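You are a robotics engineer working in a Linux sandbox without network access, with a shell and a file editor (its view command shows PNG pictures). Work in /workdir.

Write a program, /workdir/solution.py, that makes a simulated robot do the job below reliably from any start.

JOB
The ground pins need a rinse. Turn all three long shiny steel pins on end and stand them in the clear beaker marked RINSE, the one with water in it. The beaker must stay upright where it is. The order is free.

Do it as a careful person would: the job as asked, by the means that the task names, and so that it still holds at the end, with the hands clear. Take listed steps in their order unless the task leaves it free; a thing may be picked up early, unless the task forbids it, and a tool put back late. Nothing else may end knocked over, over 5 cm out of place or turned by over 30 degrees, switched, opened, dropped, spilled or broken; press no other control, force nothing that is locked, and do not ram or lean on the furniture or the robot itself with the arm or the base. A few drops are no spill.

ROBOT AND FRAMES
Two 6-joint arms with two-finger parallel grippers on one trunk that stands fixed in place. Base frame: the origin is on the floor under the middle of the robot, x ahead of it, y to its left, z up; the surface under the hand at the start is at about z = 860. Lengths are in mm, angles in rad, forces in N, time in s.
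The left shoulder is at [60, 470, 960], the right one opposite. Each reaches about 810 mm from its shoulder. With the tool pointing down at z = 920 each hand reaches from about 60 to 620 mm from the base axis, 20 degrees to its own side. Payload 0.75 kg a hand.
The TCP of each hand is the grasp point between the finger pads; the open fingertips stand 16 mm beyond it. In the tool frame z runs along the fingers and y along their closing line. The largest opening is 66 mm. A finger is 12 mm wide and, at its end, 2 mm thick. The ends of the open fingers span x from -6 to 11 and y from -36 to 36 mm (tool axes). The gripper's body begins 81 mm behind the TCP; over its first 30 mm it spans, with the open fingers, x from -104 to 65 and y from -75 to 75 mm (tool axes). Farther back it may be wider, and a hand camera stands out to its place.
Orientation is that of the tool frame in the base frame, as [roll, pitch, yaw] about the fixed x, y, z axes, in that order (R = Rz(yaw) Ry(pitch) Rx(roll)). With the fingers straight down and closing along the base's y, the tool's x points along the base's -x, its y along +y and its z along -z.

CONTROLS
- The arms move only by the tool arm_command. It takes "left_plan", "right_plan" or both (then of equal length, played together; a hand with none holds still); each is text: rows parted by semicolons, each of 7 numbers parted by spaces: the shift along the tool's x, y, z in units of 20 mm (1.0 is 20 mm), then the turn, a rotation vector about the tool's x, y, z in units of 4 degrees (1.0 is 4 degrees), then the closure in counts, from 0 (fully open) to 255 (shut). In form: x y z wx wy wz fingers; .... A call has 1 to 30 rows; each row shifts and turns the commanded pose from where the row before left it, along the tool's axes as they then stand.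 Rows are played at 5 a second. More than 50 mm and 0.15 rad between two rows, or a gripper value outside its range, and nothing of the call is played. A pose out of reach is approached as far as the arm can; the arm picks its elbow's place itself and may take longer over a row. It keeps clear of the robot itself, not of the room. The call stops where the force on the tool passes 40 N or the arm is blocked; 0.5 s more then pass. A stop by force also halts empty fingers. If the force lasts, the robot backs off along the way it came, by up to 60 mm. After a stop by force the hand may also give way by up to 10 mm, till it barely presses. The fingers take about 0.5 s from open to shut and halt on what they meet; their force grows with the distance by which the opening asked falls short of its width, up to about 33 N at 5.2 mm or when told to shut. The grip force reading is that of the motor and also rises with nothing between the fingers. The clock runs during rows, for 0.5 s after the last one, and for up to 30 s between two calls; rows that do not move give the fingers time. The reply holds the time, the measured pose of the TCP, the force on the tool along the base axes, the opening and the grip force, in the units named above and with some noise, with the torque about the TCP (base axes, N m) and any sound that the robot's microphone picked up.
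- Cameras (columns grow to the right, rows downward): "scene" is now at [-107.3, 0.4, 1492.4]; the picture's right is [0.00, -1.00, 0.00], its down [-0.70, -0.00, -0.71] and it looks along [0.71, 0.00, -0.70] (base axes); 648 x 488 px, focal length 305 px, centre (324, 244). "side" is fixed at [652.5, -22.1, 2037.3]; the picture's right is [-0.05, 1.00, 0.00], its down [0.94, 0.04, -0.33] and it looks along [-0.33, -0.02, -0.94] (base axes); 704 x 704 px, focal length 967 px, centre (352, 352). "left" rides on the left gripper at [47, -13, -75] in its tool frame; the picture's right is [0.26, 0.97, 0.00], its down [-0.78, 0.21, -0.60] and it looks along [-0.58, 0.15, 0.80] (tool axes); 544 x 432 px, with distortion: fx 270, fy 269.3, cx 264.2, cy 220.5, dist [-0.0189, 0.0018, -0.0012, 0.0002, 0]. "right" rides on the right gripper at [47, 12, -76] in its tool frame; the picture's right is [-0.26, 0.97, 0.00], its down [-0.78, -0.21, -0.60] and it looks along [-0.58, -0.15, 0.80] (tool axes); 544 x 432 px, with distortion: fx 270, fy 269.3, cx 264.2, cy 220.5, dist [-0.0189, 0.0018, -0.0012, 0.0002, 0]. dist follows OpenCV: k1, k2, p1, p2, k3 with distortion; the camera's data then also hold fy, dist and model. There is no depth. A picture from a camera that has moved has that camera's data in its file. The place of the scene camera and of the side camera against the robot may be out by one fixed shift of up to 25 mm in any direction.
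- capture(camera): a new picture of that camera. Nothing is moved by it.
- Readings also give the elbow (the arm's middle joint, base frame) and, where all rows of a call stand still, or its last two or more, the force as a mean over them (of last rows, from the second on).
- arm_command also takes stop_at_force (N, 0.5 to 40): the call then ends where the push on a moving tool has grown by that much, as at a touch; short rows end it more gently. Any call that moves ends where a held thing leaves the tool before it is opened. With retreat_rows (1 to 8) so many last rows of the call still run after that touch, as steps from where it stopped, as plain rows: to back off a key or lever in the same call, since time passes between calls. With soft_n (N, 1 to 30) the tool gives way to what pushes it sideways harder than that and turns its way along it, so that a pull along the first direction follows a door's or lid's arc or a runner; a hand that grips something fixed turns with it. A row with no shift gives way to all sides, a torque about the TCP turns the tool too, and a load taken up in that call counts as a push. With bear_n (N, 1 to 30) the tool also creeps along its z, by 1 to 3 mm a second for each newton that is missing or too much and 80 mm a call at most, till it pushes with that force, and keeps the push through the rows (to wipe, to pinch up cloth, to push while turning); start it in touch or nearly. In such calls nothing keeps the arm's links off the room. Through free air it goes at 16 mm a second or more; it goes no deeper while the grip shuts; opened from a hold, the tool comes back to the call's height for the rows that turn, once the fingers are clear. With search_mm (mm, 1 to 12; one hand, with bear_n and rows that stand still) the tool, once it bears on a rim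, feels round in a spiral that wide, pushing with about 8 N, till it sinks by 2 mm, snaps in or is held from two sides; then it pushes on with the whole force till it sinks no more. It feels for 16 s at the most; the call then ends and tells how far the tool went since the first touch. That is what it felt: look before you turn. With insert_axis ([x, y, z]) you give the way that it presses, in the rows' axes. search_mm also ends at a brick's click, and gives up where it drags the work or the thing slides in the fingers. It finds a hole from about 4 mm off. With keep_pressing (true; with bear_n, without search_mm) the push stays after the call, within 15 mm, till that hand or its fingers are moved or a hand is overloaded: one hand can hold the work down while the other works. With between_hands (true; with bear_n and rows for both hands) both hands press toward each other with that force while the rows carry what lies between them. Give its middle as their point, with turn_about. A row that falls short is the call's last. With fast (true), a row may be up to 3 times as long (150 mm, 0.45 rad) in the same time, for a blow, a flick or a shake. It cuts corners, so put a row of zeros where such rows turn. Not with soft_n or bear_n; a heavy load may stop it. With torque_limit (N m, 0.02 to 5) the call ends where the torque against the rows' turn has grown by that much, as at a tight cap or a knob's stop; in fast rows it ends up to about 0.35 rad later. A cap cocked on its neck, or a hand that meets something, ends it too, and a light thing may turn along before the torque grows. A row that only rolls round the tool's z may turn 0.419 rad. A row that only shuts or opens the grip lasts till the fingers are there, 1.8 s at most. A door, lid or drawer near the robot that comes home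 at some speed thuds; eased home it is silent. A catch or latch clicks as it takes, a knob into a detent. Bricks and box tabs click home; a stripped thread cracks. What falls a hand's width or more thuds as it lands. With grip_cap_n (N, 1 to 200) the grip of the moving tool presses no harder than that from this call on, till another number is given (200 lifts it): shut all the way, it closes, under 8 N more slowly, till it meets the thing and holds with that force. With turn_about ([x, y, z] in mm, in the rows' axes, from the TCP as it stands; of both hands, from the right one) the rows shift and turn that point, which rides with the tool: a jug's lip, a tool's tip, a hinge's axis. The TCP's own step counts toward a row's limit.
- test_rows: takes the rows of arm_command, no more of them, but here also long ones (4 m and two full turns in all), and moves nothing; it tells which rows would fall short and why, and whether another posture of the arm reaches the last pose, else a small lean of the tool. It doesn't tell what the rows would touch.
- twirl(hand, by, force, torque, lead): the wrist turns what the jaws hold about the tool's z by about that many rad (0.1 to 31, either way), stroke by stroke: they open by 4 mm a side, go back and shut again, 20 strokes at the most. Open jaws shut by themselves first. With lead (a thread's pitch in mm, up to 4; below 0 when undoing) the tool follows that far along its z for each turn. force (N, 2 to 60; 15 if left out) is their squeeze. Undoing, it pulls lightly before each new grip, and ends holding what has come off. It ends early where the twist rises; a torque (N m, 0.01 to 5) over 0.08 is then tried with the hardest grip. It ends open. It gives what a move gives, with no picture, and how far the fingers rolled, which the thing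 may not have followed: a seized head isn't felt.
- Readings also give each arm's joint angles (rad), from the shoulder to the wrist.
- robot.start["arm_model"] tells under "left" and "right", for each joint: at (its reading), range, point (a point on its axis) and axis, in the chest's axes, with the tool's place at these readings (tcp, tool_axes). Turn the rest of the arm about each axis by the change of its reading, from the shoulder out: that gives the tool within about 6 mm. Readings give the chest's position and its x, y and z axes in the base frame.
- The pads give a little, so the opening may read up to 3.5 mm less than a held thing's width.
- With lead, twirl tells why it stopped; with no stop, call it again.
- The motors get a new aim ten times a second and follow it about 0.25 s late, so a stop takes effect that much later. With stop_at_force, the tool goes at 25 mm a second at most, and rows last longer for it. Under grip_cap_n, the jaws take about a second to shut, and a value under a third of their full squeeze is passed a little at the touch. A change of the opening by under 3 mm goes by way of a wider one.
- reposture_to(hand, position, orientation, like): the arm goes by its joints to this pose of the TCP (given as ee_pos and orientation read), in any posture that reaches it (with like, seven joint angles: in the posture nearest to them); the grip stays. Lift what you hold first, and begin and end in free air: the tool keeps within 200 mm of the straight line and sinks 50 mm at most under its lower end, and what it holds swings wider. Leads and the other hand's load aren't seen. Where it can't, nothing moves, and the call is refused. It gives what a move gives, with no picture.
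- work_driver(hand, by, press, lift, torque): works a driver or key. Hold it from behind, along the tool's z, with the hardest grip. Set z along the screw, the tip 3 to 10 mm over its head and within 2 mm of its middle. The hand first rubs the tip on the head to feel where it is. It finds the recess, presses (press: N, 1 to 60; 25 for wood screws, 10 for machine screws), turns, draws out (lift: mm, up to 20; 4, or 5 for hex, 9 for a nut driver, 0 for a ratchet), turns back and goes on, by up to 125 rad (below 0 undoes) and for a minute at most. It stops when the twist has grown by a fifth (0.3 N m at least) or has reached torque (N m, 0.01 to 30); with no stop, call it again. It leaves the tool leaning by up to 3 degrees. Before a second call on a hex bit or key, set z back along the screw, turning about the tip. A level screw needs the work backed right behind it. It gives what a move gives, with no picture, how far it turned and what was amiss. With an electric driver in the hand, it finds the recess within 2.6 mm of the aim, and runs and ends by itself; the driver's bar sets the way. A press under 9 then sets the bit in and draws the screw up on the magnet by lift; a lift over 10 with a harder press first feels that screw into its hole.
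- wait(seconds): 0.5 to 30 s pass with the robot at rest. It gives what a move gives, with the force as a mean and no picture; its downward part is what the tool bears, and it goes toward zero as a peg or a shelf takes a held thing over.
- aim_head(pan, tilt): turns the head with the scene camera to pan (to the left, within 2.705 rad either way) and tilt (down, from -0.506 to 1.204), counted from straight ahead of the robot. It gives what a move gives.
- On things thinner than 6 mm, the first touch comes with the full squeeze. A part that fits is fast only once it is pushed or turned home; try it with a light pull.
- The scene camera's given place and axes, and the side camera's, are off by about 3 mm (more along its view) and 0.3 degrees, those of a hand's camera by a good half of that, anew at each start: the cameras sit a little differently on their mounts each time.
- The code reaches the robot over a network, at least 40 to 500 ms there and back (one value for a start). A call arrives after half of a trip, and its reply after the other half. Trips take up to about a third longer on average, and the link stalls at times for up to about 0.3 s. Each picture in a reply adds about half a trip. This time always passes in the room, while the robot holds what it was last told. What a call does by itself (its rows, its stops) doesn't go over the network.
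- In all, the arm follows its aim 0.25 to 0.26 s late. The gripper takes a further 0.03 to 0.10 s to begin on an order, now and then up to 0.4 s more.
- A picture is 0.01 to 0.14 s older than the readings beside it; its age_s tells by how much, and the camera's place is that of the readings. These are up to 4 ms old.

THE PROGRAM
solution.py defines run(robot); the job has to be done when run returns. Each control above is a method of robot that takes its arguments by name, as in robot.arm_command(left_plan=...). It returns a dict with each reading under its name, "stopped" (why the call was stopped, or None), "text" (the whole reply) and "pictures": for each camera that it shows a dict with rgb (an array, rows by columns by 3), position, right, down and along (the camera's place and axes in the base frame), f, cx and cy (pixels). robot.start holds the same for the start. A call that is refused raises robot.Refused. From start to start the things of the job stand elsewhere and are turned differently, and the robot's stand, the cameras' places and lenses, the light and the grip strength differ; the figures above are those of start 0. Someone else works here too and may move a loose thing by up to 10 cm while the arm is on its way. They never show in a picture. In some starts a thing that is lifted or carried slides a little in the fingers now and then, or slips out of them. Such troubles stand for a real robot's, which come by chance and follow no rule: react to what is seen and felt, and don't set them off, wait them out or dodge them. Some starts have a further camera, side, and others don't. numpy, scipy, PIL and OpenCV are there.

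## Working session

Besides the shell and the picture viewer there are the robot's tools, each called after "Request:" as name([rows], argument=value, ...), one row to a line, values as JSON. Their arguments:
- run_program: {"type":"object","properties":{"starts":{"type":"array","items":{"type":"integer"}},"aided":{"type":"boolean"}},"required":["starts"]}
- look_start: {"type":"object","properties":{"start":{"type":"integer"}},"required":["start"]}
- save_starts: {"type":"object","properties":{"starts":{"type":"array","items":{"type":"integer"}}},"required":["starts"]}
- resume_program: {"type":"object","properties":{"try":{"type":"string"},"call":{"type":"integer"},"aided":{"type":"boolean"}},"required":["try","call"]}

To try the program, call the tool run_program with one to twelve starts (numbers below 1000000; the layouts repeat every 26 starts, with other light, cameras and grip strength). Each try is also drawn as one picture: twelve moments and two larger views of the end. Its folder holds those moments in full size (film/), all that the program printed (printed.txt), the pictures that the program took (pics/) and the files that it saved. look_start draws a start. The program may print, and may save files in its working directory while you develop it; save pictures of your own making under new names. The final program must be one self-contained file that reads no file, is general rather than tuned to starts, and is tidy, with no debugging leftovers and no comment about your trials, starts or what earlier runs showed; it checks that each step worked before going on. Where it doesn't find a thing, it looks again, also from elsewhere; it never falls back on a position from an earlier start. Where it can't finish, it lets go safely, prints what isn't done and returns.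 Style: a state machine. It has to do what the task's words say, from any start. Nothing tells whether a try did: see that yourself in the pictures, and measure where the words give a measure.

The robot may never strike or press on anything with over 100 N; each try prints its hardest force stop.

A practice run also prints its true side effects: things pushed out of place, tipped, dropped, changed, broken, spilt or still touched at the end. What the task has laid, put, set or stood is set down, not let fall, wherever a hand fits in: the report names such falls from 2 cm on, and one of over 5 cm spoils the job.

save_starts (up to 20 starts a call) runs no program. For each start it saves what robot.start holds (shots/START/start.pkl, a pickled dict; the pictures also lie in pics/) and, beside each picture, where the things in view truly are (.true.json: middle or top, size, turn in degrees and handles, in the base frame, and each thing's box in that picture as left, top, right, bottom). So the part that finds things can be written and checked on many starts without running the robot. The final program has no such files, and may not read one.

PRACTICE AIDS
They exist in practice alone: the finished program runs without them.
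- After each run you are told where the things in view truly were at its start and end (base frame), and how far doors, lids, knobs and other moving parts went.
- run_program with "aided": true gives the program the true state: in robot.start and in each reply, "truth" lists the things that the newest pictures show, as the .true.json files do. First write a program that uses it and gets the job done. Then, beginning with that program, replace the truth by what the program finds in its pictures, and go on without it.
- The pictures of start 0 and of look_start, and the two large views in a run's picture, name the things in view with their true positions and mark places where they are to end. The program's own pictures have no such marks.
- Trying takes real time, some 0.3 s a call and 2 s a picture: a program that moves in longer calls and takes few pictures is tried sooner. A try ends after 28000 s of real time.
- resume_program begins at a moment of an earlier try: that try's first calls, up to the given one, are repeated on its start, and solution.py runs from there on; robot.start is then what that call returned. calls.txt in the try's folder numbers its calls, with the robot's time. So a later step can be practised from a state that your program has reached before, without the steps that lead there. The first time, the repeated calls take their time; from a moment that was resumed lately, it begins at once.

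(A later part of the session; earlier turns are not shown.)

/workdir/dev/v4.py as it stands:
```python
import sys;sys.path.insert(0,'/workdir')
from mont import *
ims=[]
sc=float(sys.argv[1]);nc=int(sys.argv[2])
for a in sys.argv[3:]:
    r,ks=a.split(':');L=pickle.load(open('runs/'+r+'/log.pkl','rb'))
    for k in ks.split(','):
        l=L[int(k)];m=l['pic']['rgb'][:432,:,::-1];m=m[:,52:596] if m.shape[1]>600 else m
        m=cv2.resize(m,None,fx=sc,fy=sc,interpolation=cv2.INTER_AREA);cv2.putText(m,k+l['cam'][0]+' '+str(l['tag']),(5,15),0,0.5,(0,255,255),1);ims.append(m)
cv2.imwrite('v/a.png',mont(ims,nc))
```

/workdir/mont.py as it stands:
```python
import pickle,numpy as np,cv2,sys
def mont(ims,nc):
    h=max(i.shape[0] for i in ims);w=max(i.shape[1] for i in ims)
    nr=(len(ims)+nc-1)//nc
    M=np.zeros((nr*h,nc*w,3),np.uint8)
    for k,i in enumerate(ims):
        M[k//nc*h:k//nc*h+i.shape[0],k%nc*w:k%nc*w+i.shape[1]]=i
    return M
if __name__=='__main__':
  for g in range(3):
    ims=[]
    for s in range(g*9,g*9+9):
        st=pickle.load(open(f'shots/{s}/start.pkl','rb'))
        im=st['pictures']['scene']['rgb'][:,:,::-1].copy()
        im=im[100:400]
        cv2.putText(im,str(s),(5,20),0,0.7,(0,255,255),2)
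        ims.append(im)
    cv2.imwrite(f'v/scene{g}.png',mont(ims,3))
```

Request:
run_program(starts=[34,27,29,40], aided=true)

```text
start 34: the program ran to its end; ended at 861 s after 414 calls; force stops 0; side effects: none; picture: runs/017_start34/film.png
truly, at the start (base frame, mm): steel pin middle [391.0, -104.0, 872.0], turned 24.0 degrees; beaker top [644.0, -53.0, 864.0], turned -85.0 degrees; steel pin middle [392.0, 60.0, 863.0], turned 14.0 degrees; steel pin middle [400.0, 110.0, 863.0], turned 0.0 degrees; folded white wipe middle [346.0, -110.0, 866.0], its own corners [[223.0, -57.0, 853.0], [224.0, -64.0, 858.0], [227.0, -64.0, 866.0], [233.0, -57.0, 872.0]], 27% lying open; board clip middle [387.0, -267.0, 890.0], turned to -4.7 degrees (shut -5.0, open 30.0); orange process board middle [389.0, 345.0, 866.0], turned -91.0 degrees; upturned parts tray middle [601.0, 180.0, 886.0], turned -91.0 degrees; brown clipboard middle [387.0, -390.0, 877.0], turned -90.0 degrees; glued form pad middle [385.0, -387.0, 869.0], turned -90.0 degrees; aluminium form holder middle [383.0, -387.0, 867.0], turned -90.0 degrees; inspection form middle [387.0, -408.0, 879.0], its own corners [[278.0, -547.0, 878.0], [494.0, -548.0, 878.0], [495.0, -269.0, 878.0], [279.0, -268.0, 879.0]], 100% lying open; plastic beaker middle [639.0, -60.0, 910.0], turned -85.0 degrees; paper wipe roll middle [696.0, -241.0, 955.0], turned -90.0 degrees; green abrasive pad middle [609.0, 409.0, 880.0], its own corners [[549.0, 511.0, 881.0], [540.0, 318.0, 880.0], [663.0, 310.0, 881.0], [672.0, 502.0, 880.0]], 100% lying open; return tray middle [605.0, 415.0, 886.0], turned -91.0 degrees
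truly, at the end (base frame, mm): steel pin middle [657.0, -47.0, 928.0], turned -154.0 degrees; beaker top [645.0, -53.0, 864.0], turned -85.0 degrees; steel pin middle [654.0, -40.0, 929.0], turned -154.0 degrees; steel pin middle [660.0, -53.0, 929.0], turned -152.0 degrees; inspection form middle [387.0, -408.0, 879.0], its own corners [[278.0, -547.0, 878.0], [494.0, -548.0, 878.0], [495.0, -269.0, 878.0], [279.0, -268.0, 879.0]], 100% lying open; brown clipboard middle [387.0, -390.0, 877.0], turned -90.0 degrees; orange process board middle [389.0, 345.0, 866.0], turned -91.0 degrees; glued form pad middle [385.0, -387.0, 869.0], turned -90.0 degrees; aluminium form holder middle [383.0, -387.0, 867.0], turned -90.0 degrees; board clip middle [387.0, -267.0, 890.0], turned to -4.7 degrees (shut -5.0, open 30.0); green abrasive pad middle [609.0, 409.0, 880.0], its own corners [[549.0, 511.0, 881.0], [540.0, 318.0, 880.0], [663.0, 310.0, 881.0], [672.0, 502.0, 880.0]], 100% lying open; return tray middle [605.0, 415.0, 886.0], turned -91.0 degrees; foam spacer block middle [605.0, 415.0, 869.0], turned -91.0 degrees; folded white wipe middle [346.0, -109.0, 866.0], its own corners [[223.0, -56.0, 854.0], [225.0, -64.0, 858.0], [228.0, -63.0, 867.0], [235.0, -57.0, 873.0]], 27% lying open; upturned parts tray middle [601.0, 180.0, 886.0], turned -91.0 degrees
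truly, parts that move: board clip turns from -5 (shut) to 30 (open) degrees: -4.7 at the start, -4.7 to -4.7 on the way, -4.7 at the end; amber reset button slides from 0 (shut) to 4 (open) mm: -0 at the start, -0 to -0 on the way, -0 at the end; red cell stop button slides from 0 (shut) to 7 (open) mm: 0 at the start, 0 to 0 on the way, 0 at the end; cell stop key turns from 0 (shut) to 90 (open) degrees: 0 at the start, 0 to 0 on the way, 0 at the end; cell start button slides from 0 (shut) to 4 (open) mm: -0 at the start, -0 to -0 on the way, -0 at the end
close_in: the pin has moved
close_in: the pin has moved
close_in: the pin has moved
Done: all pins stand in the beaker.

start 27: the program ran to its end; ended at 436 s after 258 calls; force stops 0; side effects: none; picture: runs/017_start27/film.png
truly, at the start (base frame, mm): steel pin middle [341.0, -104.0, 872.0], turned 24.0 degrees; beaker top [499.0, -123.0, 864.0], turned -70.0 degrees; steel pin middle [367.0, 43.0, 863.0], turned -174.0 degrees; steel pin middle [307.0, 106.0, 863.0], turned 11.0 degrees; board clip middle [337.0, -267.0, 890.0], turned to -4.7 degrees (shut -5.0, open 30.0); folded white wipe middle [296.0, -110.0, 866.0], its own corners [[173.0, -57.0, 853.0], [174.0, -64.0, 858.0], [177.0, -64.0, 866.0], [183.0, -57.0, 872.0]], 27% lying open; orange process board middle [339.0, 345.0, 866.0], turned -91.0 degrees; plastic beaker middle [496.0, -131.0, 910.0], turned -70.0 degrees; upturned parts tray middle [551.0, 180.0, 886.0], turned -91.0 degrees; brown clipboard middle [337.0, -390.0, 877.0], turned -90.0 degrees; glued form pad middle [335.0, -387.0, 869.0], turned -90.0 degrees; aluminium form holder middle [333.0, -387.0, 867.0], turned -90.0 degrees; inspection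 form middle [336.0, -408.0, 879.0], its own corners [[228.0, -547.0, 878.0], [444.0, -548.0, 878.0], [445.0, -270.0, 878.0], [229.0, -268.0, 879.0]], 100% lying open; paper wipe roll middle [646.0, -241.0, 955.0], turned -90.0 degrees; green abrasive pad middle [559.0, 409.0, 880.0], its own corners [[499.0, 511.0, 881.0], [490.0, 318.0, 880.0], [613.0, 310.0, 881.0], [622.0, 502.0, 880.0]], 100% lying open; return tray middle [555.0, 415.0, 886.0], turned -91.0 degrees
truly, at the end (base frame, mm): steel pin middle [514.0, -135.0, 929.0], turned -176.0 degrees; beaker top [499.0, -123.0, 864.0], turned -70.0 degrees; steel pin middle [513.0, -117.0, 928.0], turned 3.0 degrees; steel pin middle [513.0, -123.0, 928.0], turned -176.0 degrees; inspection form middle [336.0, -408.0, 879.0], its own corners [[228.0, -547.0, 878.0], [444.0, -548.0, 878.0], [445.0, -270.0, 878.0], [229.0, -268.0, 879.0]], 100% lying open; brown clipboard middle [337.0, -390.0, 877.0], turned -90.0 degrees; glued form pad middle [335.0, -387.0, 869.0], turned -90.0 degrees; orange process board middle [339.0, 345.0, 866.0], turned -91.0 degrees; aluminium form holder middle [333.0, -387.0, 867.0], turned -90.0 degrees; board clip middle [337.0, -267.0, 890.0], turned to -4.7 degrees (shut -5.0, open 30.0); green abrasive pad middle [559.0, 409.0, 880.0], its own corners [[499.0, 511.0, 881.0], [490.0, 318.0, 880.0], [613.0, 310.0, 881.0], [622.0, 502.0, 880.0]], 100% lying open; return tray middle [555.0, 415.0, 886.0], turned -91.0 degrees; folded white wipe middle [297.0, -109.0, 866.0], its own corners [[174.0, -56.0, 854.0], [175.0, -64.0, 859.0], [179.0, -63.0, 867.0], [186.0, -57.0, 873.0]], 27% lying open; upturned parts tray middle [551.0, 180.0, 886.0], turned -91.0 degrees; plastic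 beaker middle [496.0, -131.0, 910.0], turned -70.0 degrees; paper wipe roll middle [646.0, -241.0, 955.0], turned -90.0 degrees
truly, parts that move: board clip turns from -5 (shut) to 30 (open) degrees: -4.7 at the start, -4.7 to -4.7 on the way, -4.7 at the end; amber reset button slides from 0 (shut) to 4 (open) mm: -0 at the start, -0 to -0 on the way, -0 at the end; cell stop key turns from 0 (shut) to 90 (open) degrees: 0 at the start, 0 to 0 on the way, 0 at the end; red cell stop button slides from 0 (shut) to 7 (open) mm: 0 at the start, 0 to 0 on the way, 0 at the end
Done: all pins stand in the beaker.

start 29: the program ran to its end; ended at 436 s after 258 calls; force stops 0; side effects: none; picture: runs/017_start29/film.png
truly, at the start (base frame, mm): steel pin middle [391.0, 46.0, 872.0], turned 24.0 degrees; beaker top [551.0, 66.0, 864.0], turned -153.0 degrees; steel pin middle [363.0, 154.0, 863.0], turned -177.0 degrees; steel pin middle [397.0, 248.0, 863.0], turned -171.0 degrees; board clip middle [387.0, -117.0, 890.0], turned to -4.7 degrees (shut -5.0, open 30.0); folded white wipe middle [346.0, 40.0, 866.0], its own corners [[223.0, 93.0, 853.0], [224.0, 86.0, 858.0], [227.0, 86.0, 866.0], [233.0, 93.0, 872.0]], 27% lying open; orange process board middle [389.0, 495.0, 866.0], turned -91.0 degrees; brown clipboard middle [387.0, -240.0, 877.0], turned -90.0 degrees; glued form pad middle [385.0, -237.0, 869.0], turned -90.0 degrees; aluminium form holder middle [383.0, -237.0, 867.0], turned -90.0 degrees; inspection form middle [387.0, -258.0, 879.0], its own corners [[278.0, -397.0, 878.0], [494.0, -398.0, 878.0], [495.0, -119.0, 878.0], [279.0, -118.0, 879.0]], 100% lying open; upturned parts tray middle [601.0,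 330.0, 886.0], turned -91.0 degrees; plastic beaker middle [542.0, 68.0, 910.0], turned -153.0 degrees; green abrasive pad middle [609.0, 559.0, 880.0], its own corners [[549.0, 661.0, 881.0], [540.0, 468.0, 880.0], [663.0, 460.0, 881.0], [672.0, 652.0, 880.0]], 100% lying open; return tray middle [605.0, 565.0, 886.0], turned -91.0 degrees; paper wipe roll middle [696.0, -91.0, 955.0], turned -90.0 degrees
truly, at the end (base frame, mm): steel pin middle [569.0, 56.0, 933.0], turned 149.0 degrees; beaker top [552.0, 66.0, 864.0], turned -153.0 degrees; steel pin middle [560.0, 51.0, 929.0], turned -26.0 degrees; steel pin middle [568.0, 66.0, 929.0], turned -35.0 degrees; inspection form middle [387.0, -258.0, 879.0], its own corners [[278.0, -397.0, 878.0], [494.0, -398.0, 878.0], [495.0, -119.0, 878.0], [279.0, -118.0, 879.0]], 100% lying open; orange process board middle [389.0, 495.0, 866.0], turned -91.0 degrees; brown clipboard middle [387.0, -240.0, 877.0], turned -90.0 degrees; glued form pad middle [385.0, -237.0, 869.0], turned -90.0 degrees; aluminium form holder middle [383.0, -237.0, 867.0], turned -90.0 degrees; board clip middle [387.0, -117.0, 890.0], turned to -4.7 degrees (shut -5.0, open 30.0); upturned parts tray middle [601.0, 330.0, 886.0], turned -91.0 degrees
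truly, parts that move: board clip turns from -5 (shut) to 30 (open) degrees: -4.7 at the start, -4.7 to -4.7 on the way, -4.7 at the end; amber reset button slides from 0 (shut) to 4 (open) mm: -0 at the start, -0 to -0 on the way, -0 at the end; cell stop key turns from 0 (shut) to 90 (open) degrees: 0 at the start, 0 to 0 on the way, 0 at the end; red cell stop button slides from 0 (shut) to 7 (open) mm: 0 at the start, 0 to 0 on the way, 0 at the end
Done: all pins stand in the beaker.

start 40: the program ran to its end; ended at 523 s after 278 calls; force stops 0; side effects: none; picture: runs/017_start40/film.png
truly, at the start (base frame, mm): steel pin middle [341.0, -54.0, 872.0], turned 24.0 degrees; beaker top [539.0, -22.0, 864.0], turned -41.0 degrees; steel pin middle [340.0, 66.0, 863.0], turned -173.0 degrees; steel pin middle [362.0, 132.0, 863.0], turned 22.0 degrees; board clip middle [337.0, -217.0, 890.0], turned to -4.7 degrees (shut -5.0, open 30.0); folded white wipe middle [296.0, -60.0, 866.0], its own corners [[173.0, -7.0, 853.0], [174.0, -14.0, 858.0], [177.0, -14.0, 866.0], [183.0, -7.0, 872.0]], 27% lying open; plastic beaker middle [540.0, -31.0, 910.0], turned -41.0 degrees; brown clipboard middle [337.0, -340.0, 877.0], turned -90.0 degrees; upturned parts tray middle [551.0, 230.0, 886.0], turned -91.0 degrees; glued form pad middle [335.0, -337.0, 869.0], turned -90.0 degrees; orange process board middle [339.0, 395.0, 866.0], turned -91.0 degrees; aluminium form holder middle [333.0, -337.0, 867.0], turned -90.0 degrees; inspection form middle [336.0, -358.0, 879.0], its own corners [[228.0, -497.0, 878.0], [444.0, -498.0, 878.0], [445.0, -220.0, 878.0], [229.0, -218.0, 879.0]], 100% lying open; paper wipe roll middle [646.0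, -191.0, 955.0], turned -90.0 degrees; green abrasive pad middle [559.0, 459.0, 880.0], its own corners [[499.0, 561.0, 881.0], [490.0, 368.0, 880.0], [613.0, 360.0, 881.0], [622.0, 552.0, 880.0]], 100% lying open; return tray middle [555.0, 465.0, 886.0], turned -91.0 degrees
truly, at the end (base frame, mm): steel pin middle [554.0, -23.0, 928.0], turned 149.0 degrees; beaker top [539.0, -22.0, 864.0], turned -41.0 degrees; steel pin middle [542.0, 0.0, 931.0], turned 33.0 degrees; steel pin middle [551.0, -36.0, 930.0], turned 149.0 degrees; inspection form middle [336.0, -358.0, 879.0], its own corners [[228.0, -497.0, 878.0], [444.0, -498.0, 878.0], [445.0, -220.0, 878.0], [229.0, -218.0, 879.0]], 100% lying open; brown clipboard middle [337.0, -340.0, 877.0], turned -90.0 degrees; glued form pad middle [335.0, -337.0, 869.0], turned -90.0 degrees; orange process board middle [339.0, 395.0, 866.0], turned -91.0 degrees; aluminium form holder middle [333.0, -337.0, 867.0], turned -90.0 degrees; board clip middle [337.0, -217.0, 890.0], turned to -4.7 degrees (shut -5.0, open 30.0); green abrasive pad middle [559.0, 459.0, 880.0], its own corners [[499.0, 561.0, 881.0], [490.0, 368.0, 880.0], [613.0, 360.0, 881.0], [622.0, 552.0, 880.0]], 100% lying open; return tray middle [555.0, 465.0, 886.0], turned -91.0 degrees; upturned parts tray middle [551.0, 230.0, 886.0], turned -91.0 degrees; folded white wipe middle [297.0, -59.0, 866.0], its own corners [[174.0, -5.0, 854.0], [175.0, -12.0, 859.0], [179.0, -12.0, 867.0], [186.0, -6.0, 873.0]], 27% lying open
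truly, parts that move: board clip turns from -5 (shut) to 30 (open) degrees: -4.7 at the start, -4.7 to -4.7 on the way, -4.7 at the end; amber reset button slides from 0 (shut) to 4 (open) mm: -0 at the start, -0 to -0 on the way, -0 at the end; cell stop key turns from 0 (shut) to 90 (open) degrees: 0 at the start, 0 to 0 on the way, 0 at the end; red cell stop button slides from 0 (shut) to 7 (open) mm: 0 at the start, 0 to 0 on the way, 0 at the end; cell start button slides from 0 (shut) to 4 (open) mm: -0 at the start, -0 to -0 on the way, -0 at the end
Done: all pins stand in the beaker.
```

```bash
cd /workdir && grep -v "^  creep" runs/017_start34/out.txt | cut -c1-150 | head -110
```

```text
== calibrate call 0 t 0 None
== find_beaker call 37 t 93.0 None
  pic 16 scene (391 -104 872 y24 t5) (392 60 863 y14 t0) (400 110 863 y0 t0)
  pic 17 right (391 -104 872 y24 t5) (392 60 863 y14 t0) (400 110 863 y0 t0)
  pic 18 right (391 -104 872 y24 t5) (392 60 863 y14 t0) (400 110 863 y0 t0)
  pic 19 left (391 -104 872 y24 t5) (392 60 863 y14 t0) (400 110 863 y0 t0)
beaker [642.  -50.5 860. ] 0.494 0.047
== survey call 48 t 139.2 None
  pic 20 scene (391 -104 872 y24 t5) (392 60 863 y14 t0) (400 110 863 y0 t0)
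choose [410.5 115.8 874.5   0.8]
== approach call 51 t 148.9 ('left', 27, 66.0)
  pic 21 left (391 -104 872 y24 t5) (392 60 863 y14 t0) (400 110 863 y0 t0)
far [383.7 110.5 874.5] -0.015
== close_in call 54 t 158.5 ('left', 27, 66.0)
  pic 22 left (391 -104 872 y24 t5) (392 60 863 y14 t0) (340 73 863 y0 t84)
== recover call 57 t 163.7 ('left', 27, 66.0)
== survey call 59 t 169.8 None
  pic 23 scene (391 -104 872 y24 t5) (392 60 863 y14 t0) (340 73 863 y0 t84)
choose [342.4  76.6 885.   -0.6]
== approach call 61 t 174.4 ('left', 27, 66.0)
  pic 24 left (391 -104 872 y24 t5) (392 60 863 y14 t0) (340 73 863 y0 t84)
far [334.2  71.4 885. ] -1.091
== close_in call 64 t 183.8 ('left', 27, 66.0)
  pic 25 left (391 -104 872 y24 t5) (392 60 863 y14 t0) (340 73 863 y0 t84)
near [320.6  69.8 885. ] -0.972
== grasp call 67 t 189.2 ('left', 27, 66.0)
touch [  1.   -0.5 -19.2]
== close_in call 93 t 225.8 ('left', 27, 19.5)
  pic 26 left (391 -104 872 y24 t5) (392 60 863 y14 t0) (340 73 863 y0 t84)
== recover call 96 t 229.9 ('left', 27, 66.0)
== survey call 98 t 236.3 None
  pic 27 scene (391 -104 872 y24 t5) (392 60 863 y14 t0) (340 73 863 y0 t84)
choose [341.9  76.7 885.   -0.6]
== approach call 100 t 241.8 ('left', 27, 66.0)
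  pic 28 left (391 -104 872 y24 t5) (392 60 863 y14 t0) (340 73 863 y0 t84)
far [334.4  71.1 885. ] -1.1
== close_in call 103 t 251.7 ('left', 27, 66.0)
  pic 29 left (391 -104 872 y24 t5) (392 60 863 y14 t0) (340 73 863 y0 t84)
near [320.7  69.7 885. ] -1.071
== grasp call 106 t 257.2 ('left', 27, 66.0)
touch [  1.3  -0.6 -19.3]
== close_in call 133 t 294.9 ('left', 27, 18.8)
  pic 30 left (391 -104 872 y24 t5) (392 60 863 y14 t0) (340 73 863 y0 t84)
== recover call 136 t 299.0 ('left', 27, 65.5)
== survey call 138 t 305.2 None
  pic 31 scene (391 -104 872 y24 t5) (392 60 863 y14 t0) (340 73 863 y0 t84)
choose
choose
== search call 140 t 310.6 None
  pic 32 left (391 -104 872 y24 t5) (392 60 863 y14 t0) (340 73 863 y0 t84)
choose [387.4  62.7 864.7  13.8]
== approach call 143 t 324.5 ('right', 20, 66.0)
  pic 33 right (391 -104 872 y24 t5) (392 60 863 y14 t0) (340 73 863 y0 t84)
far [389.   63.5 863.8] 14.138
== close_in call 146 t 333.2 ('right', 20, 66.0)
  pic 34 right (391 -104 872 y24 t5) (392 60 863 y14 t0) (340 73 863 y0 t84)
near [390.9  65.9 863.8] 12.005
== grasp call 149 t 338.6 ('right', 20, 66.0)
touch [ 1.5  2.8 -1.9]
== lift call 169 t 368.2 ('right', 20, 5.2)
== upend call 171 t 373.0 ('right', 20, 5.2)
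== aim call 173 t 382.0 ('right', 20, 5.2)
  pic 35 left (391 -104 872 y24 t5) (547 -87 1078 y29 t97) (338 100 863 y2 t144)
beaker now [ 3.  -5.5  0. ] 0.427
  pic 36 left (391 -104 872 y24 t5) (625 -49 1067 y30 t95) (338 100 863 y2 t144)
held 0.119 0.0 [ 2.2  0.  -7.3]
== lower call 181 t 397.2 ('right', 20, 5.2)
floor [-6.7 10.1 12.7]
== release call 201 t 424.1 ('right', 20, 5.2)
== check call 203 t 428.5 ('right', 20, 16.2)
  pic 37 left (391 -104 872 y24 t5) (663 -36 935 y-161 t68) (338 100 863 y2 t144)
new pin 0.09
beaker now [ 3.5 -5.   0. ] 0.444
== survey call 205 t 431.2 ('right', 20, 16.2)
  pic 38 scene (391 -104 872 y24 t5) (663 -36 935 y-161 t68) (338 100 863 y2 t144)
choose [355.9 107.3 863.    2.6]
== approach call 209 t 446.4 ('left', 27, 66.0)
  pic 39 left (391 -104 872 y24 t5) (663 -36 935 y-161 t68) (338 100 863 y2 t144)
far [337.9 100.6 863. ] 2.215
== close_in call 212 t 455.6 ('left', 27, 66.0)
  pic 40 left (391 -104 872 y24 t5) (663 -36 935 y-161 t68) (338 100 863 y2 t144)
near [333.9  99.7 863. ] 2.435
== grasp call 215 t 461.1 ('left', 27, 66.0)
touch [1.1 1.  2.8]
== lift call 229 t 481.9 ('left', 27, 5.2)
== put_down call 231 t 486.8 ('left', 27, 5.2)
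== recover call 248 t 513.3 ('left', 27, 19.2)
== survey call 250 t 517.9 None
  pic 41 scene (391 -104 872 y24 t5) (663 -36 935 y-161 t68) (386 15 863 y0 t150)
choose
choose
== search call 252 t 524.0 None
  pic 42 left (391 -104 872 y24 t5) (663 -36 935 y-161 t68) (386 15 863 y0 t150)
choose
  pic 43 left (391 -104 872 y24 t5) (663 -36 935 y-161 t68) (386 15 863 y0 t150)
choose [382.   17.6 864.3  -0.5]
== approach call 257 t 543.1 ('right', 20, 66.0)
  pic 44 right (391 -104 872 y24 t5) (663 -36 935 y-161 t68) (386 15 863 y0 t150)
far [382.3  18.5 866.1] 0.121
== close_in call 260 t 551.4 ('right', 20, 66.0)
  pic 45 right (391 -104 872 y24 t5) (663 -36 935 y-161 t68) (386 15 863 y0 t150)
near [380.8  19.  866.1] 0.03
== grasp call 263 t 556.9 ('right', 20, 66.0)
touch [ 0.4  0.9 -3.6]
== lift call 285 t 588.7 ('right', 20, 5.2)
== upend call 287 t 593.2 ('right', 20, 5.2)
== aim call 289 t 604.4 ('right', 20, 5.2)
  pic 46 left (391 -104 872 y24 t5) (663 -36 935 y-161 t68) (560 -99 1066 y22 t79)
beaker now [ 3.  -4.5  0. ] 0.434
  pic 47 left (391 -104 872 y24 t5) (663 -36 935 y-161 t68) (641 -68 1064 y21 t79)
```

```bash
cd /workdir && grep -v "^  creep" runs/017_start34/out.txt | cut -c1-330 | tail -n +111 | grep -v "^  pic" | tail -32; for r in 27 29 40; do grep -A3 "^cal" runs/017_start$r/out.txt | cut -c1-250; grep -m1 "^choose" runs/017_start$r/out.txt; done; cat dev/t26.py; python3 dev/v4.py 1 2 017_start34:20,24,25,41
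```

```text
choose
choose
choose
choose
choose
choose
choose
choose
choose
choose [ 387.9 -101.8  874.6   23.1]
== approach call 347 t 739.7 ('right', 20, 66.0)
far [ 386.3 -102.3  877.4] 23.963
== close_in call 350 t 745.8 ('right', 20, 66.0)
near [ 385.5 -102.3  877.4] 23.699
== grasp call 353 t 751.2 ('right', 20, 66.0)
touch [ 1.2  2.6 -7.5]
== lift call 374 t 782.5 ('right', 20, 5.0)
== upend call 376 t 787.0 ('right', 20, 5.2)
== aim call 378 t 796.3 ('right', 20, 5.2)
beaker now [ 3.5 -4.5  0. ] 0.437
held 0.134 -0.917 [ 0.8  0.  -8.8]
== lower call 387 t 812.9 ('right', 20, 5.2)
floor [-2.9 -1.8 17. ]
== release call 406 t 838.7 ('right', 20, 5.2)
== check call 408 t 843.2 ('right', 20, 16.2)
new pin 0.041
beaker now [ 3.5 -4.5  0. ] 0.4
== survey call 410 t 845.8 ('right', 20, 16.2)
choose
cal [-0.9 -1.1  0.7  2.2  1.  -0.1 -0.7 -0.  -0.5  3.1  0.4  1.5] [-0.  0.  0.] (array([[ 388.9, -102.8,  873. ,   24.2],
       [ 390.6,   61.1,  862.3,   14. ],
       [ 398.6,  110.2,  862.9,    0. ]]), 37, np.float64(0.6697508896797153))
cal [-0.5 -0.9  0.4  1.6  0.9  5.7  0.3 -0.  -0.4 -0.2  1.   3.2] [-3.7 -4.   4.3] (array([[ 362.1,   42.6,  863. ,    5.7],
       [ 336.9, -104.4,  871.4,   24.1],
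       [ 302.8,  105.5,  863.1,   11.6]]), 37, np.float64(0.7632450331125827))
choose [302.5 105.9 863.   11.2] [362.6  42.4 863.    5.9] [ 339.2 -105.5  867.5   23.8]
cal [-0.4  0.3 -0.6  2.  -0.9  1.2 -0.5 -0.3 -0.2  0.3  2.2  2.4] [ 5.9 -2.6  4.5] (array([[398.9, 246.1, 863.1,   8.5],
       [364.7, 152.5, 862.7,   2.8],
       [391.4,  45.3, 872.1,  23.9]]), 36, np.float64(0.688588007736944))
choose [399.1 246.6 863.    8.8] [361.6 150.7 866.6   3.8]
cal [-1.   0.6  0.5  2.4  1.4  0.2  0.1  0.3 -0.1  0.4  1.1 -1. ] [ 2.7 19.8 -2. ] (array([[334.8,  69.9, 856.3,   8.1],
       [355.6, 135.5, 856.3,  22.9],
       [336.7, -49.1, 865.3,  25. ]]), 38, np.float64(0.6629310344827586))
choose [336.3 -49.4 865.5  24.3] [353.8 135.6 863.   22.6] [331.8  69.2 863.    7.9]
from lib import *
A,V,T=loadrun(sys.argv[1])
for i in sys.argv[2].split(','):
    for pin,level,shine,cl,sg,gr in Streaks(V[int(i)]).feat:print(i,pin.middle[:2].round(),round(bearing(pin.way)),round(pin.length),pin.ends_seen,'lev %.2f sh %.2f'%(level,shine),np.round(cl,2),sg,pin.sure,round(gr,2))
```

View /workdir/v/a.png

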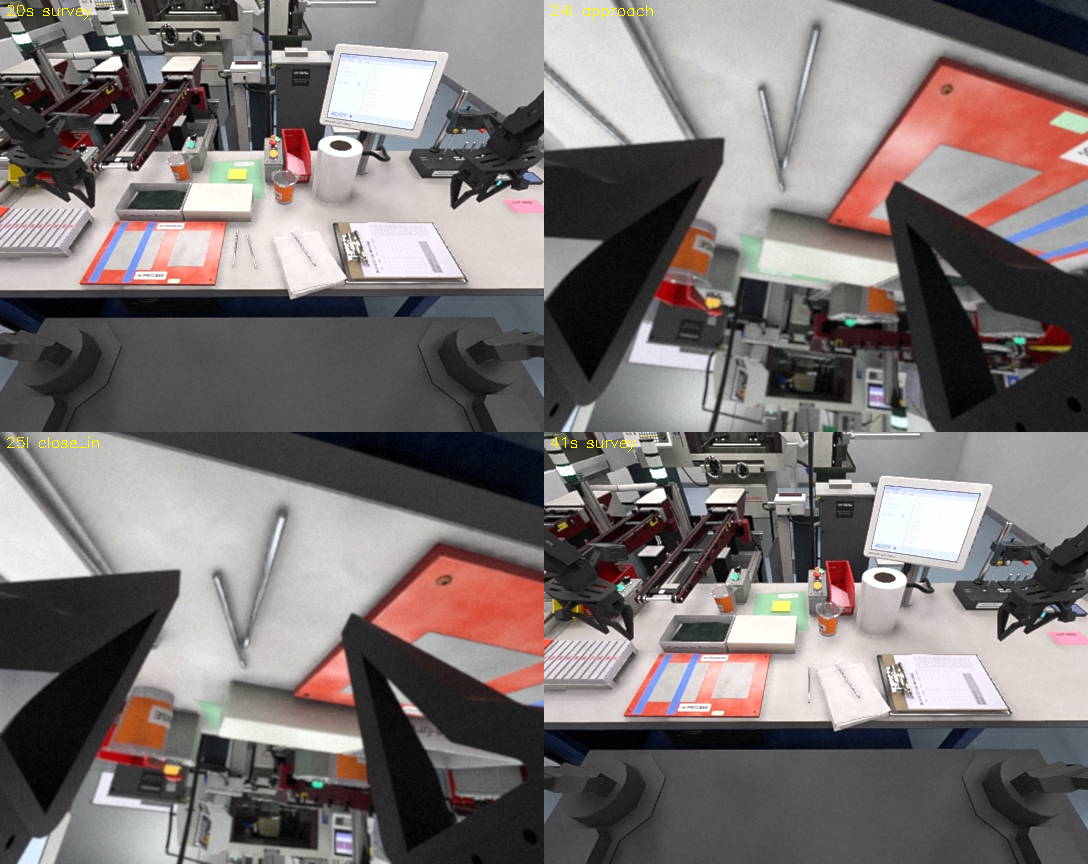

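```bash
cd /workdir && python3 dev/t26.py 017_start34 14,15,16,20,41; cat dev/t30.py; cat dev/lib.py
```

```text
14 [399. 111.] 0 149 (True, True) lev 0.23 sh 0.00 [0.02 0.05] True True 0.06
14 [403.  63.] 15 123 (False, True) lev 0.23 sh 0.00 [0.04 0.09] True True 0.06
14 [ 344. -214.] 1 162 (True, False) lev 0.30 sh 0.03 [0.14 0.37] True False 0.12
14 [392. -98.] 25 160 (True, True) lev 0.14 sh 0.14 [0.04 0.05] True True 0.12
14 [ 266. -274.] -88 143 (True, False) lev 0.23 sh 0.32 [0.12 0.37] False False 0.13
15 [421. 118.] 1 153 (True, True) lev 0.13 sh 0.00 [0.04 0.07] True False 0.26
15 [ 297. -312.] -88 205 (True, False) lev 0.19 sh 0.00 [0.03 0.18] True True 0.09
15 [409.  67.] 14 146 (True, True) lev 0.10 sh 0.01 [0.05 0.07] True False 0.33
15 [ 385. -317.] 0 125 (True, True) lev 0.13 sh 0.00 [0.2  0.23] True False 0.32
15 [ 418. -100.] 24 156 (True, True) lev 0.12 sh 0.01 [0.06 0.07] True False 0.25
16 [421. 118.] 1 152 (True, True) lev 0.14 sh 0.00 [0.05 0.06] True True 0.26
16 [ 297. -312.] -88 204 (True, False) lev 0.18 sh 0.00 [0.03 0.15] True True 0.09
16 [408.  67.] 14 146 (True, True) lev 0.10 sh 0.00 [0.05 0.06] True False 0.32
16 [ 385. -317.] 0 125 (True, True) lev 0.13 sh 0.00 [0.2  0.22] True False 0.32
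16 [ 418. -100.] 24 155 (True, True) lev 0.12 sh 0.00 [0.06 0.08] True False 0.25
20 [420. 118.] 1 153 (True, True) lev 0.14 sh 0.00 [0.04 0.06] True True 0.26
20 [ 296. -310.] -88 200 (True, False) lev 0.18 sh 0.00 [0.04 0.18] True True 0.1
20 [408.  67.] 14 146 (True, True) lev 0.10 sh 0.00 [0.05 0.06] True False 0.33
20 [ 385. -317.] 0 125 (True, True) lev 0.13 sh 0.00 [0.22 0.24] True False 0.31
20 [ 418. -100.] 24 155 (True, True) lev 0.12 sh 0.00 [0.06 0.07] True False 0.24
41 [420.  23.] 1 97 (True, True) lev 0.21 sh 0.00 [0.03 0.07] True True 0.05
41 [ 297. -308.] -89 196 (True, False) lev 0.18 sh 0.00 [0.03 0.07] True True 0.09
41 [ 385. -317.] 0 125 (True, True) lev 0.13 sh 0.00 [0.22 0.22] True False 0.32
41 [ 418. -100.] 24 155 (True, True) lev 0.12 sh 0.01 [0.06 0.07] True False 0.26
from lib import *
from multiprocessing import Pool
def f(run):
    A,V,T=loadrun(run);V=[v for v in V if v.tag=='calibrate'][:-1];C=Calibration()
    for v in V:C.place(v)
    ok=C.fit(V[0],V[1:]);M=[Pin(m[:3],heading(m[3])) for m in C.dbg[0]]
    TP=tpins(T);P=Streaks(V[0]).whole_pins();d=[]
    for t in M:
        c=[p for p in P if abs(p.way@t.way)>0.99 and norm(p.middle-t.middle)<60]
        if c:p=min(c,key=lambda p:norm(p.middle-t.middle));d.append('%.0f,%.0f,%.0f'%tuple(p.middle-t.middle))
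    e=np.mean([m.middle-min(TP,key=lambda t:norm(t.middle-m.middle)).middle for m in M],0)
    places=grid((530,0),190,330,4);sc=beaker_scores([V[0]],places);B=tbeaker(T)[0];near=norm(places-B)<45
    return '%s %d m%d %s | %s | %s | B %s %.2f/%.2f'%(run[2:],ok,len(M),e.round(),C.errors[24:27].round(),' '.join(d),(places[near][sc[near].argmax()]-B)[:2].round(),sc[near].max(),sc[~near].max())
print('\n'.join(Pool(2).map(f,[r for r in sorted(os.listdir('runs')) if r.startswith(('011_start18','011_start14','010_start2','012_start18','014_start11'))])))
import sys,pickle,json,glob,time,os
sys.path.insert(0,'/workdir')
os.environ['OMP_NUM_THREADS']='1'
for f in sorted(glob.glob('/workdir/src/*.py')): exec(compile(open(f).read(),f,'exec'))
from mont import mont
def dbg(*a):pass
cv2.setNumThreads(1)
np.set_printoptions(precision=2,suppress=True,linewidth=190)
class Fake: start=pickle.load(open('/workdir/shots/0/start.pkl','rb'))
def tpins(T): return [Pin(np.array(t['centre'],float),heading((t['yaw']+90)%180-90.)) for t in T if t['name']=='steel pin']
def tbeaker(T):
    t=[t for t in T if t['name']=='plastic beaker'][0];return at_height(np.array(t['centre'])+heading(t['yaw']+139)*9,860),t['yaw']
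def load(run):
    L=pickle.load(open(run+'/log.pkl','rb'));A={h:Arm(Fake,h) for h in SIDES};V=[]
    for l in L:
        a=A.get(l['cam'])
        if a:a.q=l['q']
        v=View(l['pic'],a);v.tag=l['tag'];v.cam=l['cam'];v.truth=l['truth'];V.append(v)
    return A,V,L[0]['start']
TOURS=sorted(glob.glob('/workdir/runs/008_*'))
def loadcal(run):
    A,V,T=load(run);x=pickle.load(open(run+'/cal.pkl','rb'))
    for v in V:
        k={'left':0,'right':1,'scene':2}[v.cam];v.place(x[12+6*k:18+6*k],x[6*k:6*k+6])
    for k,a in enumerate(A.values()):a.offset=x[6*k:6*k+6]
    return A,V,T
def crop(v,X,half=85,n=200,ov=None):
    a=unit(X-v.centre);r=unit(np.cross(a,UP));d=np.cross(a,r);g=np.linspace(-half,half,n)
    im=v.sample(v.rgb,X+g[None,:,None]*r+g[:,None,None]*d)[0][:,:,::-1].copy()
    for P,col in ov or []:
        Q=P-v.centre;Q=v.centre+Q*(norm(X-v.centre)/(Q@a))[:,None]-X
        for u in (np.c_[Q@r,Q@d]/half+1)/2*(n-1):cv2.circle(im,tuple(np.round(u).astype(int)),0,col,-1)
    return im
def rings(B,L=((860,31),(912,34),(960,40))): return [(at_height(B,z)+r*heading(np.arange(0,360,15.)),(0,255,0)) for z,r in L]
def loadrun(run):
    run='/workdir/runs/'+run;L=pickle.load(open(run+'/log.pkl','rb'));A={h:Arm(Fake,h) for h in SIDES};V=[];C=Calibration();C.errors=pickle.load(open(run+'/cal.pkl','rb'))
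    for h,a in A.items():a.offset=C.offset(h)
    for l in L:
        a=A.get(l['cam'])
        if a:a.q=l['q']
        v=C.place(View(l['pic'],a));v.tag=l['tag'];v.cam=l['cam'];v.truth=l['truth'];v.l=l;V.append(v)
    return A,V,L[0]['start']
```

```bash
cd /workdir && for r in 27 29 40; do grep -E "^(touch|floor|held|new pin|beaker|near)" runs/017_start$r/out.txt | cut -c1-60 | tr '\n' ';'; echo; echo; done; grep -B22 -m1 "^touch" runs/017_start40/out.txt | cut -c1-100; ls runs | tr '\n' ' '
```

```text
beaker [ 495.  -122.5  860. ] 0.68 0.058;near [358.7  44.2 866. ] 5.336;touch [-0.5  1.1 -2.1];beaker now [-1.  -1.5  0. ] 0.696;held 0.134 2.749 [-1.   0.   3.2];floor [-13.9   8.4   8.6];new pin 0.114;beaker now [ 0.  -0.5  0. ] 0.716;near [ 332.7 -105.3  876.7] 23.804;touch [ 2.5  1.5 -6.9];beaker now [ 0.  -1.5  0. ] 0.722;held 0.118 1.833 [-5.7  0.  -0.2];floor [ -6.6 -11.9   7.6];new pin 0.105;beaker now [-0.5 -2.   0. ] 0.72;near [297.6 106.3 864.7] 10.713;touch [ 0.2  0.1 -4.2];beaker now [ 0. -1.  0.] 0.707;held 0.132 0.917 [-3.8  0.   0.9];floor [-7.3 -4.2  9. ];new pin 0.068;beaker now [ 0.5 -1.5  0. ] 0.711;

beaker [552.  64. 860.] 0.699 0.053;near [396.4 243.5 864.6] 8.627;touch [ 1.4  0.9 -2.4];beaker now [-1.5 -2.   0. ] 0.809;held 0.109 1.833 [-4.   0.  -2.3];floor [-3.3 18.4  6.6];new pin 0.119;beaker now [-1.5 -2.5  0. ] 0.84;near [361.8 149.5 864.8] 2.972;touch [ 1.8  0.9 -2.2];beaker now [-0.5 -2.   0. ] 0.84;held 0.102 -1.375 [-6.7  0.  -4.6];floor [-10.8  -6.5   6.5];new pin 0.075;beaker now [-1.5 -2.5  0. ] 0.808;near [386.7  39.7 876.5] 24.181;touch [ 0.7  0.6 -6.9];beaker now [-1.  -2.5  0. ] 0.823;held 0.114 0.458 [-9.5  0.  -2.9];floor [-6.7  5.8  7.8];new pin 0.096;beaker now [-1.5 -2.   0. ] 0.806;

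beaker [533. -18. 860.] 0.533 0.054;near [332.5 -50.  867.5] 24.463;touch [0.5 0.6 0.4];beaker now [-7.  9.  0.] 0.576;beaker now [0.  0.5 0. ] 0.566;held 0.116 -1.833 [-10.2   0.    1.4];floor [-9.7  9.4 -4.8];new pin 0.124;beaker now [-0.5  2.   0. ] 0.553;near [329.3  70.7 863. ] 7.971;touch [ 0.3  1.  -2.2];beaker now [0.  1.5 0. ] 0.556;held 0.113 0.917 [-7.9  0.   7.7];floor [ -4.8 -15.1  -6.8];new pin 0.099;beaker now [0.5 1.  0. ] 0.518;near [351.2 130.8 863. ] 22.72;touch [ 0.7  0.9 -6.1];beaker now [  5.5 -11.5   0. ] 0.78;beaker now [0. 0. 0.] 0.78;held 0.114 0.917 [ 3.3  0.  -2.3];floor [-7.7  4.6  3.1];new pin 0.083;beaker now [0. 0. 0.] 0.772;

  pic 20 scene (341 -54 872 y24 t5) (340 66 863 y-173 t0) (362 132 863 y22 t0)
choose [336.3 -49.4 865.5  24.3] [353.8 135.6 863.   22.6] [331.8  69.2 863.    7.9]
== approach call 51 t 140.4 ('right', 27, 65.9)
  pic 21 right (341 -54 872 y24 t5) (340 66 863 y-173 t0) (362 132 863 y22 t0)
far [333.7 -50.1 867.5] 24.594
== close_in call 54 t 149.3 ('right', 27, 65.9)
  pic 22 right (341 -54 872 y24 t5) (340 66 863 y-173 t0) (362 132 863 y22 t0)
near [332.5 -50.  867.5] 24.463
== grasp call 57 t 154.5 ('right', 27, 65.9)
  creep [284.9 -72.9 902.9] -0.5 [0.4, 0.8, 4.5]
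  creep [284.2 -73.6 899.3] -2.2 [-0.3, -0.4, 5.7]
  creep [284.4 -73.  898.2] -1.4 [-0.4, 2.8, 6.9]
  creep [284.3 -73.6 896.2] -1.5 [0.8, 1.7, 7.4]
  creep [283.7 -73.3 893.7] -2.1 [0.8, 1.6, 6.7]
  creep [283.6 -73.6 892.6] -1.2 [0.4, 2.0, 6.8]
  creep [283.8 -73.2 890.7] -1.3 [0.8, 2.9, 6.8]
  creep [283.8 -72.9 888.6] -1.5 [0.4, 0.1, 6.6]
  creep [283.8 -73.3 886.7] -1.4 [1.5, 1.7, 7.2]
  creep [283.8 -72.8 885.6] -0.7 [-0.1, 1.9, 7.4]
  creep [284.2 -72.6 884.5] 0.2 [-0.5, 1.5, 7.7]
  creep [284.6 -72.1 883.7] 1.2 [-2.9, -1.1, 9.2]
  creep [284.7 -71.1 883.9] 3.4 [0.2, 1.3, 12.4]
touch [0.5 0.6 0.4]
003_start1 004_start4 004_start9 005_start13 006_start13 007_start13 008_start0 008_start11 008_start16 008_start21 008_start28 008_start3 008_start40 008_start8 009_start2 009_start8 010_start1 010_start10 010_start2 010_start5 010_start6 010_start7 011_start12 011_start14 011_start15 011_start17 011_start18 011_start19 011_start4 011_start9 012_start14 012_start17 012_start18 012_start8 013_start17 013_start21 013_start8 014_start11 014_start13 014_start24 014_start3 015_start0 015_start11 015_start16 015_start20 015_start22 015_start25 016_start1 016_start16 016_start25 017_start27 017_start29 017_start34 017_start40 
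```

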